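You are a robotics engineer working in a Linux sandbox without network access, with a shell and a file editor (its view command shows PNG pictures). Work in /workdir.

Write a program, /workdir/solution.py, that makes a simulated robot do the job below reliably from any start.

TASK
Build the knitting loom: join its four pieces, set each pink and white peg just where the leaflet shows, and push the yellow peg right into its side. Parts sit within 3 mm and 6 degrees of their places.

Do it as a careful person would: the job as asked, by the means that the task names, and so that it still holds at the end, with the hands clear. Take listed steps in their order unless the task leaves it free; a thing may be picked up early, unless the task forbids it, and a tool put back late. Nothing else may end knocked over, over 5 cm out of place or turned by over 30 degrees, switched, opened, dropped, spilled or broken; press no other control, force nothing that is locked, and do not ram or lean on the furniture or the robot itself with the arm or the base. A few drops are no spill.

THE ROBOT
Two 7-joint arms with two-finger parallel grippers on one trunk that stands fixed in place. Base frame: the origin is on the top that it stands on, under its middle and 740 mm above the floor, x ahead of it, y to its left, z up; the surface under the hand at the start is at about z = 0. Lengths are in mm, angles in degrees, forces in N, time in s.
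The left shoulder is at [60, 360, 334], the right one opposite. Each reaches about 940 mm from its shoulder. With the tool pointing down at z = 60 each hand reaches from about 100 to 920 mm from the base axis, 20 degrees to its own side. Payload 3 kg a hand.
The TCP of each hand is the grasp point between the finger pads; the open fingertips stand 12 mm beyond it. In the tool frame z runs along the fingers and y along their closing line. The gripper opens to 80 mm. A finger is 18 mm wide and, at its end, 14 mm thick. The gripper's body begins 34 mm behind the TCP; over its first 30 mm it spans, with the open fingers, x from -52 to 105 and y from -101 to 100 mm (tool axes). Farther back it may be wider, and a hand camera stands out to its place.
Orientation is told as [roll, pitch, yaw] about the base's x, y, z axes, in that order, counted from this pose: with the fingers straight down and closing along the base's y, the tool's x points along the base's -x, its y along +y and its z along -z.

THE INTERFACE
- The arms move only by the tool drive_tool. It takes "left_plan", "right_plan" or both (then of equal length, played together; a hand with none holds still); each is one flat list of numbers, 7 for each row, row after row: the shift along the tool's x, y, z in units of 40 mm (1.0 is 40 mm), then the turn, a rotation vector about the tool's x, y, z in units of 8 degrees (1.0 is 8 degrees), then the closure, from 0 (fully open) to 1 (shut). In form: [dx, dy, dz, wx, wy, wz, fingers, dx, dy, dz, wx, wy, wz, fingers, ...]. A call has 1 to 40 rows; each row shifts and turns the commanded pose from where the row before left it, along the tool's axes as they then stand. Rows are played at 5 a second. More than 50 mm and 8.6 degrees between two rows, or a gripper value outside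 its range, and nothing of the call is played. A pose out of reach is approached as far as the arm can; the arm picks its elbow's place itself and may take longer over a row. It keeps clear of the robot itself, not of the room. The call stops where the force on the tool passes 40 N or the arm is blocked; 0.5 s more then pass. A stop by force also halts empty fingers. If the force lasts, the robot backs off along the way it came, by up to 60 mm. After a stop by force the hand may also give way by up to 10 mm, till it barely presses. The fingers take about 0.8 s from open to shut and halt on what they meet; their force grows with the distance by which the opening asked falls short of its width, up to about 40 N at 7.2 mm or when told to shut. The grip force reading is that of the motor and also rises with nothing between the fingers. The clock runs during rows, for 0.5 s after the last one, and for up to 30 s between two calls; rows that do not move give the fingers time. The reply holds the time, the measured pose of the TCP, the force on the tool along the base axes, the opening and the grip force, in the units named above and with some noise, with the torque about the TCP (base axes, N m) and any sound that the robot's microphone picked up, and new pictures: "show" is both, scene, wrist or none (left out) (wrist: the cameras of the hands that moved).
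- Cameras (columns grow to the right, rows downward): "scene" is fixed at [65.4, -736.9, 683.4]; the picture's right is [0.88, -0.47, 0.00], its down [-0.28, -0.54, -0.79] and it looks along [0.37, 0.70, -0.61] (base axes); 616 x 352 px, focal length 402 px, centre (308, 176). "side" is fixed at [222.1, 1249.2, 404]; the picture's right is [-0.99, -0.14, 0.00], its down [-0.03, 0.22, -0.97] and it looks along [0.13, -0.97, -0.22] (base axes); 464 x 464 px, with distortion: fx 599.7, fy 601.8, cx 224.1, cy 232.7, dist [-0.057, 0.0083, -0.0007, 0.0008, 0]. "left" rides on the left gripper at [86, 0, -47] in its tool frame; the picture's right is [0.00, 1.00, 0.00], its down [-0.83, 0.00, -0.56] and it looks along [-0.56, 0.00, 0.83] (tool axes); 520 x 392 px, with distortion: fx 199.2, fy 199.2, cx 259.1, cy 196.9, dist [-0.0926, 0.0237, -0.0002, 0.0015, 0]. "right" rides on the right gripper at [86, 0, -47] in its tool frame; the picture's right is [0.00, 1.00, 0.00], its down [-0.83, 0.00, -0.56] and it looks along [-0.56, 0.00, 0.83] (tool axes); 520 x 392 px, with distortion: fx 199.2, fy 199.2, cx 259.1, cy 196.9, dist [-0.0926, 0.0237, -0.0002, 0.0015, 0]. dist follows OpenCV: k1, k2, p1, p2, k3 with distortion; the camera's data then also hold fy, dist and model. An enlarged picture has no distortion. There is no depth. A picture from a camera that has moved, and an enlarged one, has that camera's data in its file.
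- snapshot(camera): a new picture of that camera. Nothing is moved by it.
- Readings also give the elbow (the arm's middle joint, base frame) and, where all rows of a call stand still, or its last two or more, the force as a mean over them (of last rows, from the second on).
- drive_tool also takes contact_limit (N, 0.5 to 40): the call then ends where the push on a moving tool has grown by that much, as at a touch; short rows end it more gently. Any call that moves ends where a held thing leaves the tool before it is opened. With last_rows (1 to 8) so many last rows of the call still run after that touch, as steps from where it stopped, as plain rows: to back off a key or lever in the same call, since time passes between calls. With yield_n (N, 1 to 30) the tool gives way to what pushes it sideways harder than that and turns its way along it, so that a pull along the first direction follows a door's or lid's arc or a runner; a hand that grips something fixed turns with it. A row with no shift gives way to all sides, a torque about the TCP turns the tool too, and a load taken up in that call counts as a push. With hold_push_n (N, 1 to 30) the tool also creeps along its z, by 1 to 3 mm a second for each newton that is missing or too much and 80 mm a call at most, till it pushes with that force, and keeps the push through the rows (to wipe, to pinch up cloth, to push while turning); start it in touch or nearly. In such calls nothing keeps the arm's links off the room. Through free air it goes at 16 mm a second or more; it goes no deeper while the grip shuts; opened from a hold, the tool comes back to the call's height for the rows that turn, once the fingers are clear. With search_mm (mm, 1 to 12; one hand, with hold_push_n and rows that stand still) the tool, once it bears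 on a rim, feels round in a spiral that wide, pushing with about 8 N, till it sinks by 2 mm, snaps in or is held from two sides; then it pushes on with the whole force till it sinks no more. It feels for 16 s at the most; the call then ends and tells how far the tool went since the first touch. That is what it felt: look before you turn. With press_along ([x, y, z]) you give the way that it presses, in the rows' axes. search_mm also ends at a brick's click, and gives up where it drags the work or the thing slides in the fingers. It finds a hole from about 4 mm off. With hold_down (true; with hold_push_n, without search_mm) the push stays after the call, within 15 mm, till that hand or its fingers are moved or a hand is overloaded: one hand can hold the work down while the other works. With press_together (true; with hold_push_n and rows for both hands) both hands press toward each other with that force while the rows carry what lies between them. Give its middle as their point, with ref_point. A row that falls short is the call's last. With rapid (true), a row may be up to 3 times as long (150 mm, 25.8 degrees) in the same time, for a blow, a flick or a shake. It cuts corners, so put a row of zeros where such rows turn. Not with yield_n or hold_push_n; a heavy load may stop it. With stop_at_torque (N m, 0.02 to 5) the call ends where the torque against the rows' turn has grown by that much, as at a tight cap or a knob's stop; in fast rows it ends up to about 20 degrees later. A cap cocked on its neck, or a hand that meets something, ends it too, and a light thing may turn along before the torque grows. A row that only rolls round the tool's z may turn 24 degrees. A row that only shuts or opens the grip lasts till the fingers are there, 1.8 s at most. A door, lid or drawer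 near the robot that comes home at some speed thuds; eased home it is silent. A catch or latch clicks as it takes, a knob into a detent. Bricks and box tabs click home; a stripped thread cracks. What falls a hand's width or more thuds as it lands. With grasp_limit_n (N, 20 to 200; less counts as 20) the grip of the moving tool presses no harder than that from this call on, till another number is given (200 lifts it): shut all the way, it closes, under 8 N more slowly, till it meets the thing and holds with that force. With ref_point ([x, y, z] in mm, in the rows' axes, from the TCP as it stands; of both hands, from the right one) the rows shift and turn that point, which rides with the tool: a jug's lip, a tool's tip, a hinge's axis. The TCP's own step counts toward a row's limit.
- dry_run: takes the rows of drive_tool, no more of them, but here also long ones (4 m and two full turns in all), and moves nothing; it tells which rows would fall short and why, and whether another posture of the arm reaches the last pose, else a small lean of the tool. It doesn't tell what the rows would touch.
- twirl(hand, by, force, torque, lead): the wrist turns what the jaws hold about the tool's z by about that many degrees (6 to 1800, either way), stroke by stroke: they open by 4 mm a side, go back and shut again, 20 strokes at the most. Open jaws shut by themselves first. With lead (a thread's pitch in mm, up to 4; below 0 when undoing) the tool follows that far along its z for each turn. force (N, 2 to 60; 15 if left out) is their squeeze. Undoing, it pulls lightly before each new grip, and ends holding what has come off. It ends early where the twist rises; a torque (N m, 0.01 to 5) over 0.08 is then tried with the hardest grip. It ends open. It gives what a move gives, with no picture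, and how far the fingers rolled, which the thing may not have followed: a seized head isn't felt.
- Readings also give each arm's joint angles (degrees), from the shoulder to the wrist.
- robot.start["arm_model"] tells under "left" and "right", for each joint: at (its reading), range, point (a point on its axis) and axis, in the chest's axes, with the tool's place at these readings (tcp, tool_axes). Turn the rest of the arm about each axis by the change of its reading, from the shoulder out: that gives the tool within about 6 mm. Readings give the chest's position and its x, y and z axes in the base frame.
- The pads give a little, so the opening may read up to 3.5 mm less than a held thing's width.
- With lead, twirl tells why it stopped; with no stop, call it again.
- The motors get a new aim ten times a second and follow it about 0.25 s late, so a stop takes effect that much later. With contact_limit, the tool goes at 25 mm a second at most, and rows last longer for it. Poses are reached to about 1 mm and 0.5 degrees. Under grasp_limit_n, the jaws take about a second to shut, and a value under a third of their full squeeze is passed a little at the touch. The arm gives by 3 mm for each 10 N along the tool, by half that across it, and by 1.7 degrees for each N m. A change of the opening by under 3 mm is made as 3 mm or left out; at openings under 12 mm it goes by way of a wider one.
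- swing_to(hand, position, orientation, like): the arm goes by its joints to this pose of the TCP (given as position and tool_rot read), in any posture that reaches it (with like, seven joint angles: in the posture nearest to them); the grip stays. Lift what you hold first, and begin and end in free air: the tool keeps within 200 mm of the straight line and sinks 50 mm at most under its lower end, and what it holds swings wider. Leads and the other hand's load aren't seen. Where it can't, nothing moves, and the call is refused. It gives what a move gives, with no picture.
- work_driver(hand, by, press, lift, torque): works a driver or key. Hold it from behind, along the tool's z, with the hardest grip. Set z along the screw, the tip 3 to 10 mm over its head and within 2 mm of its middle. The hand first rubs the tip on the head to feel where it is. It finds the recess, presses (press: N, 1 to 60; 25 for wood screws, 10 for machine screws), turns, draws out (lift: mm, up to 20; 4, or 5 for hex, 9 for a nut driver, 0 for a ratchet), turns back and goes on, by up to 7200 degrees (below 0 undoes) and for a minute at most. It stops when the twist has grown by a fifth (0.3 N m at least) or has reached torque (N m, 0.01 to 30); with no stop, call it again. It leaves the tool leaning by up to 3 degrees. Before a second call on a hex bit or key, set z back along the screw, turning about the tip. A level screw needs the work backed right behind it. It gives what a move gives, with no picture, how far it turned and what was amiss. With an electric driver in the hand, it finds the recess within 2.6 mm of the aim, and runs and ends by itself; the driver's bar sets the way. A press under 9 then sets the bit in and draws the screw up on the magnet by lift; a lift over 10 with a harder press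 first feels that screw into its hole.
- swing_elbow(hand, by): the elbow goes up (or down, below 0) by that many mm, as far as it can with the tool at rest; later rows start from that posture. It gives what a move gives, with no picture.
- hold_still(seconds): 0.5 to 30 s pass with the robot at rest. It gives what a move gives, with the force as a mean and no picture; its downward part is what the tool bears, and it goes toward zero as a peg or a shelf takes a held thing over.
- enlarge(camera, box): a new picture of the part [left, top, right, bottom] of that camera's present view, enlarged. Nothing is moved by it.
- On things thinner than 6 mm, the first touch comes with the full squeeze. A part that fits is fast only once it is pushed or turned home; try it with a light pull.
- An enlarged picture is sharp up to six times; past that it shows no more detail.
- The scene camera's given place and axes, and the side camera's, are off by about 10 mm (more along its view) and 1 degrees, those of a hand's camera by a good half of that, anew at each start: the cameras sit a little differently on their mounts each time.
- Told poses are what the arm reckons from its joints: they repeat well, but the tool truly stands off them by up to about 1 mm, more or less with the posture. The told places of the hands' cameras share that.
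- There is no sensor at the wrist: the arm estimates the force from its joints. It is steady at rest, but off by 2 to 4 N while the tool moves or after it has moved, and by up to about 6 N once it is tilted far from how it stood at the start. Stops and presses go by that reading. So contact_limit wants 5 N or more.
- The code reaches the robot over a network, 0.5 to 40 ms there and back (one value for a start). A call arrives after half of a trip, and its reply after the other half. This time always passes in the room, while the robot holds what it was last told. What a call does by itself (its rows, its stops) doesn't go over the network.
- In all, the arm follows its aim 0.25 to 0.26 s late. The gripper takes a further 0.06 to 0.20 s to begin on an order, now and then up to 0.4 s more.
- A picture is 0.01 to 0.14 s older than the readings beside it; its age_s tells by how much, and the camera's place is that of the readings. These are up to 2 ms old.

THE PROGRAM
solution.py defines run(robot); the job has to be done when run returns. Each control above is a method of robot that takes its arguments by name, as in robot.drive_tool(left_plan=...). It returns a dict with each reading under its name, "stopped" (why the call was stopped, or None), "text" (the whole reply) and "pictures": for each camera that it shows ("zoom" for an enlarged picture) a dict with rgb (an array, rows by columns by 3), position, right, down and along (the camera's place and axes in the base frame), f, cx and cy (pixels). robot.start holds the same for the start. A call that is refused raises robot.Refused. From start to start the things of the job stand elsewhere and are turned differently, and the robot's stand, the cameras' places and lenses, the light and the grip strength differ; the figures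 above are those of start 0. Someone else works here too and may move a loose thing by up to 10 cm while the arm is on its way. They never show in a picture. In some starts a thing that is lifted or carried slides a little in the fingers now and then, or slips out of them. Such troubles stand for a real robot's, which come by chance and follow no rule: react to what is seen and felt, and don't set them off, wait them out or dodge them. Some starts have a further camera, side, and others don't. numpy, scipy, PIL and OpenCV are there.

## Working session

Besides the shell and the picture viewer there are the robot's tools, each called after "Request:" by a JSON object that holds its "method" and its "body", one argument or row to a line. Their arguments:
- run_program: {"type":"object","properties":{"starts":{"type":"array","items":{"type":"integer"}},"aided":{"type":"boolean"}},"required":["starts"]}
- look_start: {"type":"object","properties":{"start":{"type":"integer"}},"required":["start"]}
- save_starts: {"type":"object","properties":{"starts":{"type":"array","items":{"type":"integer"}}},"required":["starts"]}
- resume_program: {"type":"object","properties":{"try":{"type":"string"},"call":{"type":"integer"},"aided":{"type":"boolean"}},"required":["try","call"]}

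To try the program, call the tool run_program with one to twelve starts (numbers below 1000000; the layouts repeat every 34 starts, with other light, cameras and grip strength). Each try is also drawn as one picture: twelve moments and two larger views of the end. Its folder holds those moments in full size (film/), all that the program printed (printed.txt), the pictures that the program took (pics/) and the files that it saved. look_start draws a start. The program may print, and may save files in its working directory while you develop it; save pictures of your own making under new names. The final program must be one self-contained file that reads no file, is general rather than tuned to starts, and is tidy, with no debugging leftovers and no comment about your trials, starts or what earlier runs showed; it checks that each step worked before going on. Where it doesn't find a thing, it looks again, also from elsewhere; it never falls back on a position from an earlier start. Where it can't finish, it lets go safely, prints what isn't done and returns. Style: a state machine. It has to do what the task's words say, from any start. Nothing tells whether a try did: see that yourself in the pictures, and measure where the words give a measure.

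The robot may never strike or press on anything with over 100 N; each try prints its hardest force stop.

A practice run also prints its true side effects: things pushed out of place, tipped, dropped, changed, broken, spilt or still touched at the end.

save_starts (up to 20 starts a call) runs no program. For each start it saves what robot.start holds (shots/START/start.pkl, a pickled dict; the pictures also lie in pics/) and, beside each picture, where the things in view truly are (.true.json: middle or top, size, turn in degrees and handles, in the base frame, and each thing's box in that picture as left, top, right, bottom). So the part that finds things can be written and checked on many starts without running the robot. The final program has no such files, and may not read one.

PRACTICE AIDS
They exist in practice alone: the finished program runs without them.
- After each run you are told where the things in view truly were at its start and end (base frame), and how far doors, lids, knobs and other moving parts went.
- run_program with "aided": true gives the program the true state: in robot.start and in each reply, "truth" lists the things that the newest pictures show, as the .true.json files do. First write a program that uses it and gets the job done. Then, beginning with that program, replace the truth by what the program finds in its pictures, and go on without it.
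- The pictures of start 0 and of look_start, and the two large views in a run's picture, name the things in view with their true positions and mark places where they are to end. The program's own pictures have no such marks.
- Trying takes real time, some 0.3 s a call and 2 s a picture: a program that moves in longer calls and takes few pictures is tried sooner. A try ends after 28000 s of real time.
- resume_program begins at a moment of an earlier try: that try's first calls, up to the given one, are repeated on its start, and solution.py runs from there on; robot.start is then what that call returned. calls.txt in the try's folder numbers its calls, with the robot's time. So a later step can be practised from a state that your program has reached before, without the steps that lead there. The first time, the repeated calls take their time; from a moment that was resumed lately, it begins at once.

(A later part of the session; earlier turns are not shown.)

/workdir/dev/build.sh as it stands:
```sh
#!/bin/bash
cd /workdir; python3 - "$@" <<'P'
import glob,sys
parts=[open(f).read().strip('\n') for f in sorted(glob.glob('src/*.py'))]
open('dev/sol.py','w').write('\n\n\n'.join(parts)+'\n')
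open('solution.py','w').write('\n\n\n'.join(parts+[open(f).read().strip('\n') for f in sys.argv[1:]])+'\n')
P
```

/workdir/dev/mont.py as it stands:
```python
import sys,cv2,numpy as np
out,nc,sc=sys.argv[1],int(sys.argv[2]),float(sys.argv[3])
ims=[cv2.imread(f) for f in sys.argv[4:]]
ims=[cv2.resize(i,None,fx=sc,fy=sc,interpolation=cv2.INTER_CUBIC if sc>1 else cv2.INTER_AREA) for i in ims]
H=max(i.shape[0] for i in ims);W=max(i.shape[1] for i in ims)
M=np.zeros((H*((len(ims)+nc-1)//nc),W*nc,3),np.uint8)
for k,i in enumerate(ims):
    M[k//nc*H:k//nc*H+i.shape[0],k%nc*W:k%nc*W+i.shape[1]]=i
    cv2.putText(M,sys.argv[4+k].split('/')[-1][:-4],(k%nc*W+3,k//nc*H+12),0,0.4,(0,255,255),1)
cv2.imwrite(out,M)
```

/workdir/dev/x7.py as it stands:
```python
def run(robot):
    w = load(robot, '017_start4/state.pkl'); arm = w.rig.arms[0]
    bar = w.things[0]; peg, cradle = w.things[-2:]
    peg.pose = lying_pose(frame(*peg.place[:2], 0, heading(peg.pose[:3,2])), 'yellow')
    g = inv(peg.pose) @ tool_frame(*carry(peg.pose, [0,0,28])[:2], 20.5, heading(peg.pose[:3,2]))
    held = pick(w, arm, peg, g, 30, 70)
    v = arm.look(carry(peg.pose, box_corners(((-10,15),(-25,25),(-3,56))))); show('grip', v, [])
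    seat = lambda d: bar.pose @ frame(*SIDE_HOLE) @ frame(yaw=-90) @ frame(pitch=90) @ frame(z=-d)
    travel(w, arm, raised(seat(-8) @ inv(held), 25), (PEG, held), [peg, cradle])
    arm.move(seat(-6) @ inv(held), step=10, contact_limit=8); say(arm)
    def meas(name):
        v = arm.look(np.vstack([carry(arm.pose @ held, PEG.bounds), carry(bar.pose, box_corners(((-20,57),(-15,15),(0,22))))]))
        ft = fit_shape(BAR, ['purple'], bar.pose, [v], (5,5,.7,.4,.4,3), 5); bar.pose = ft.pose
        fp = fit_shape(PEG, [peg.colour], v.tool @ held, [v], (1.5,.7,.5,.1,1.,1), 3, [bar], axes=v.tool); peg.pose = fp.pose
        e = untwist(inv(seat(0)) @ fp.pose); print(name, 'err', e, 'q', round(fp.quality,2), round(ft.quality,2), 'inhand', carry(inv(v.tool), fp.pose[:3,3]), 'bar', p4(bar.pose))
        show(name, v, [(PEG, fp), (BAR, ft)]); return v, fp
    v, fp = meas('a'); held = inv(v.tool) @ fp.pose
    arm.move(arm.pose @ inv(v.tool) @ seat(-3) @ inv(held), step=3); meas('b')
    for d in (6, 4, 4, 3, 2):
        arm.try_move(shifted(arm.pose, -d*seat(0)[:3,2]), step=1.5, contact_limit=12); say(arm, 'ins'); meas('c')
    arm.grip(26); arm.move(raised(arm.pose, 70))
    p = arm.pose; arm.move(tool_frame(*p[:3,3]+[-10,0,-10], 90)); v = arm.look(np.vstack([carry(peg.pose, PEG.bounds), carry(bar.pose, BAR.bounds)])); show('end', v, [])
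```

Request:
{"method": "resume_program", "body": {
  "try": "017_start4",
  "call": 70
}}

```text
start 4: the program crashed; ended at 91 s after 1 calls; force stops 0; side effects: none; picture: runs/019_start4/film.png
truly, at the start (base frame, mm): knitting loom bar middle [187.0, -614.0, 11.0], turned 130.0 degrees; knitting loom bar middle [365.0, -541.0, 11.0], turned -15.0 degrees; knitting loom bend middle [345.0, -335.0, 11.0], turned -142.0 degrees; knitting loom bend middle [354.0, -676.0, 11.0], turned 7.0 degrees; loom peg middle [114.0, -220.0, 26.0], turned 128.0 degrees; loom peg middle [288.0, -180.0, 36.0], turned -103.0 degrees; loom peg middle [341.0, -147.0, 36.0], turned -103.0 degrees; loom peg middle [330.0, -190.0, 36.0], turned -103.0 degrees; loom peg middle [383.0, -157.0, 36.0], turned -103.0 degrees; loom peg middle [373.0, -200.0, 36.0], turned -103.0 degrees; loom peg middle [426.0, -168.0, 36.0], turned -103.0 degrees; loom peg middle [283.0, -843.0, 36.0], turned -78.0 degrees; loom peg middle [159.0, -793.0, 26.0], turned -92.0 degrees; loom peg middle [326.0, -834.0, 36.0], turned -78.0 degrees; loom peg middle [336.0, -877.0, 36.0], turned -78.0 degrees; loom peg middle [369.0, -825.0, 36.0], turned -78.0 degrees
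truly, at the end (base frame, mm): knitting loom bar middle [380.0, -20.0, 11.0], turned -90.0 degrees; knitting loom bar middle [365.0, -541.0, 11.0], turned -15.0 degrees; knitting loom bend middle [345.0, -335.0, 11.0], turned -142.0 degrees; knitting loom bend middle [354.0, -676.0, 11.0], turned 7.0 degrees; loom peg middle [114.0, -220.0, 26.0], turned 128.0 degrees; loom peg middle [288.0, -180.0, 36.0], turned -103.0 degrees; loom peg middle [341.0, -147.0, 36.0], turned -103.0 degrees; loom peg middle [330.0, -190.0, 36.0], turned -103.0 degrees; loom peg middle [383.0, -157.0, 36.0], turned -103.0 degrees; loom peg middle [373.0, -200.0, 36.0], turned -103.0 degrees; loom peg middle [426.0, -168.0, 36.0], turned -103.0 degrees; loom peg middle [283.0, -843.0, 36.0], turned -78.0 degrees; loom peg middle [159.0, -793.0, 26.0], turned -92.0 degrees; loom peg middle [326.0, -834.0, 36.0], turned -78.0 degrees; loom peg middle [336.0, -877.0, 36.0], turned -78.0 degrees; loom peg middle [369.0, -825.0, 36.0], turned -78.0 degrees
Traceback (most recent call last):
  File "solution.py", line 1156, in run
    held = pick(w, arm, peg, g, 30, 70)
  File "solution.py", line 1142, in pick
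    travel(w, arm, raised(thing.pose @ grasp, high))
    ~~~~~~^^^^^^^^^^^^^^^^^^^^^^^^^^^^^^^^^^^^^^^^^^
  File "solution.py", line 1138, in travel
    assert way, 'no route'
           ^^^
AssertionError: no route
```

```bash
cd /workdir; python3 dev/mont.py pics/m.png 3 0.8 runs/019_start4/d00[1236]*.png runs/019_start4/d009*.png runs/019_start4/d010*.png; cat runs/019_start4/printed.txt | head -4
```

```text
Traceback (most recent call last):
[ WARN:0@0.008] global loadsave.cpp:275 findDecoder imread_('runs/019_start4/d009*.png'): can't open/read file: check file path/integrity
[ WARN:0@0.008] global loadsave.cpp:275 findDecoder imread_('runs/019_start4/d010*.png'): can't open/read file: check file path/integrity
Traceback (most recent call last):
  File "/workdir/dev/mont.py", line 4, in <module>
    ims=[cv2.resize(i,None,fx=sc,fy=sc,interpolation=cv2.INTER_CUBIC if sc>1 else cv2.INTER_AREA) for i in ims]
         ~~~~~~~~~~^^^^^^^^^^^^^^^^^^^^^^^^^^^^^^^^^^^^^^^^^^^^^^^^^^^^^^^^^^^^^^^^^^^^^^^^^^^^^^
cv2.error: OpenCV(4.12.0) /io/opencv/modules/imgproc/src/resize.cpp:4208: error: (-215:Assertion failed) !ssize.empty() in function 'resize'
```

View /workdir/pics/m.png

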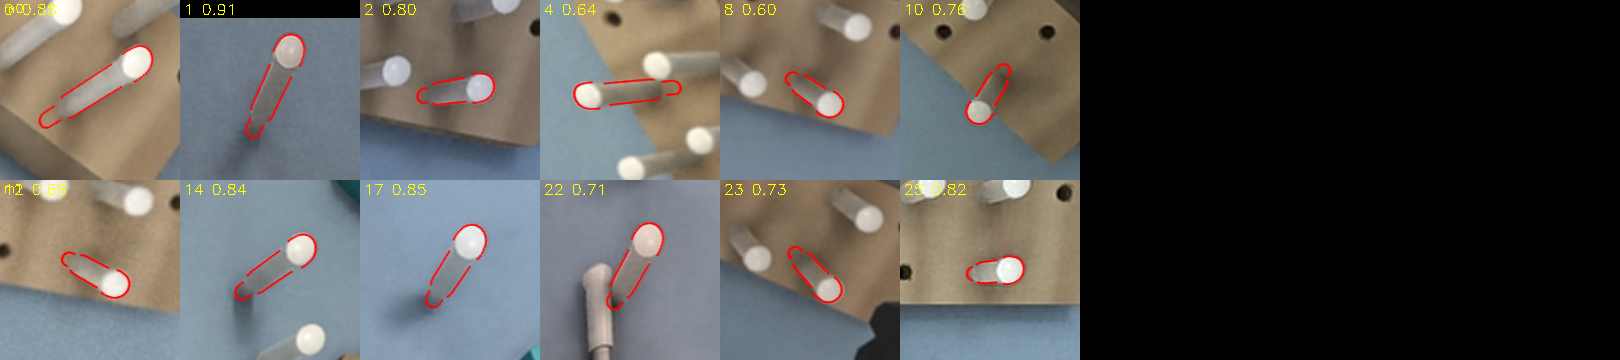

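```bash
cd /workdir; sed -i 's/20.5, heading(peg.pose\[:3,2\]))/22.5, heading(peg.pose[:3,2])+180)/' dev/x7.py; bash dev/build.sh dev/h.py dev/x7.py
```

```text
(no output)
```

Request:
{"method": "resume_program", "body": {
  "try": "017_start4",
  "call": 70
}}

```text
start 4: the program ran to its end; ended at 122 s after 25 calls; force stops 0; side effects: none; picture: runs/020_start4/film.png
truly, at the start (base frame, mm): knitting loom bar middle [187.0, -614.0, 11.0], turned 130.0 degrees; knitting loom bar middle [365.0, -541.0, 11.0], turned -15.0 degrees; knitting loom bend middle [345.0, -335.0, 11.0], turned -142.0 degrees; knitting loom bend middle [354.0, -676.0, 11.0], turned 7.0 degrees; loom peg middle [114.0, -220.0, 26.0], turned 128.0 degrees; loom peg middle [288.0, -180.0, 36.0], turned -103.0 degrees; loom peg middle [341.0, -147.0, 36.0], turned -103.0 degrees; loom peg middle [330.0, -190.0, 36.0], turned -103.0 degrees; loom peg middle [383.0, -157.0, 36.0], turned -103.0 degrees; loom peg middle [373.0, -200.0, 36.0], turned -103.0 degrees; loom peg middle [426.0, -168.0, 36.0], turned -103.0 degrees; loom peg middle [283.0, -843.0, 36.0], turned -78.0 degrees; loom peg middle [159.0, -793.0, 26.0], turned -92.0 degrees; loom peg middle [326.0, -834.0, 36.0], turned -78.0 degrees; loom peg middle [336.0, -877.0, 36.0], turned -78.0 degrees; loom peg middle [369.0, -825.0, 36.0], turned -78.0 degrees
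truly, at the end (base frame, mm): knitting loom bar middle [382.0, -20.0, 11.0], turned -88.0 degrees; knitting loom bar middle [365.0, -541.0, 11.0], turned -15.0 degrees; knitting loom bend middle [345.0, -335.0, 11.0], turned -142.0 degrees; knitting loom bend middle [354.0, -676.0, 11.0], turned 7.0 degrees; loom peg middle [114.0, -220.0, 26.0], turned 128.0 degrees; loom peg middle [288.0, -180.0, 36.0], turned -103.0 degrees; loom peg middle [341.0, -147.0, 36.0], turned -103.0 degrees; loom peg middle [330.0, -190.0, 36.0], turned -103.0 degrees; loom peg middle [383.0, -157.0, 36.0], turned -103.0 degrees; loom peg middle [373.0, -200.0, 36.0], turned -103.0 degrees; loom peg middle [426.0, -168.0, 36.0], turned -103.0 degrees; loom peg middle [283.0, -843.0, 36.0], turned -78.0 degrees; loom peg middle [159.0, -793.0, 26.0], turned -92.0 degrees; loom peg middle [326.0, -834.0, 36.0], turned -78.0 degrees; loom peg middle [336.0, -877.0, 36.0], turned -78.0 degrees; loom peg middle [369.0, -825.0, 36.0], turned -78.0 degrees
refit [ 0.62  0.16  1.42 -0.44 -0.54 -0.01] 1.0
down 100.1 [443.7, -695.8, 22.2] [-0.1, 0.3, 1.0] F [-1.7, -1.8, 0.0] T [0.11, -0.23, 0.08] w 29.9 0.2  
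shut 101.3 [443.7, -695.8, 22.2] [-0.2, 0.3, 1.5] F [-1.5, -2.3, 0.7] T [0.1, -0.27, 0.08] w 11.0 23.2  
 109.9 [331.5, -40.5, 18.2] [-0.3, -0.5, 0.2] F [-0.3, -0.6, 1.4] T [0.05, -0.15, 0.24] w 11.0 23.5  
a err [-1.12  0.44  5.7   0.15  0.51  0.08] q 0.89 0.0 inhand [-28.28  -0.04   5.97] bar [380.67 -21.52   0.   -89.78]
b err [-0.47  0.05  3.3   0.14 -0.17 -0.18] q 0.86 0.0 inhand [-28.29  -0.07   6.01] bar [380.67 -21.52   0.   -89.78]
ins 112.1 [340.0, -39.9, 17.7] [-0.1, 0.2, 0.2] F [-0.4, -1.4, -1.0] T [-0.02, -0.28, 0.2] w 11.0 22.7  
c err [-0.05  0.34 -2.65  0.56 -0.44 -0.13] q 0.8 0.0 inhand [-28.26  -0.37   6.18] bar [380.67 -21.52   0.   -89.78]
ins 113.4 [343.3, -39.8, 17.4] [-0.1, 0.2, 0.2] F [-0.6, -1.9, 0.0] T [-0.01, -0.17, -0.01] w 11.0 22.7  
c err [-0.18  0.17 -8.04  0.66  1.08 -0.26] q 0.96 0.9 inhand [-28.17   0.02   5.51] bar [378.62 -20.89   0.2  -89.17]
ins 114.6 [347.5, -40.1, 17.2] [-0.1, 0.2, 0.2] F [0.7, -1.2, 0.2] T [-0.08, 0.17, 0.01] w 11.0 23.1  
c err [  0.04   0.68 -11.73   0.85   0.93  -0.21] q 0.96 0.91 inhand [-28.18  -0.06   5.71] bar [378.9  -20.94   0.09 -89.1 ]
ins 115.8 [351.4, -39.6, 17.2] [-0.1, 0.2, 0.2] F [-0.3, -2.4, 0.8] T [0.14, 0.06, 0.06] w 11.0 23.2  
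c err [  0.24   0.71 -14.68   1.51   0.57  -0.06] q 0.96 0.91 inhand [-28.2   -0.2    5.97] bar [379.44 -20.84   0.24 -88.66]
ins 116.9 [352.6, -40.1, 17.3] [-0.1, 0.2, 0.2] F [1.3, -3.3, 1.2] T [0.27, 0.19, 0.11] w 11.0 23.4  
c err [  0.18   0.34 -14.58   1.68   0.73  -0.34] q 0.96 0.89 inhand [-28.17  -0.13   5.83] bar [380.74 -21.52   0.06 -88.35]
```

```bash
cd /workdir; python3 dev/mont.py pics/m.png 3 0.8 runs/020_start4/d00[1236]*.png runs/020_start4/d009*.png runs/020_start4/d010*.png; cat runs/020_start4/printed.txt | head -4
```

```text
refit [ 0.62  0.16  1.42 -0.44 -0.54 -0.01] 1.0
down 100.1 [443.7, -695.8, 22.2] [-0.1, 0.3, 1.0] F [-1.7, -1.8, 0.0] T [0.11, -0.23, 0.08] w 29.9 0.2  
shut 101.3 [443.7, -695.8, 22.2] [-0.2, 0.3, 1.5] F [-1.5, -2.3, 0.7] T [0.1, -0.27, 0.08] w 11.0 23.2  
 109.9 [331.5, -40.5, 18.2] [-0.3, -0.5, 0.2] F [-0.3, -0.6, 1.4] T [0.05, -0.15, 0.24] w 11.0 23.5  
```

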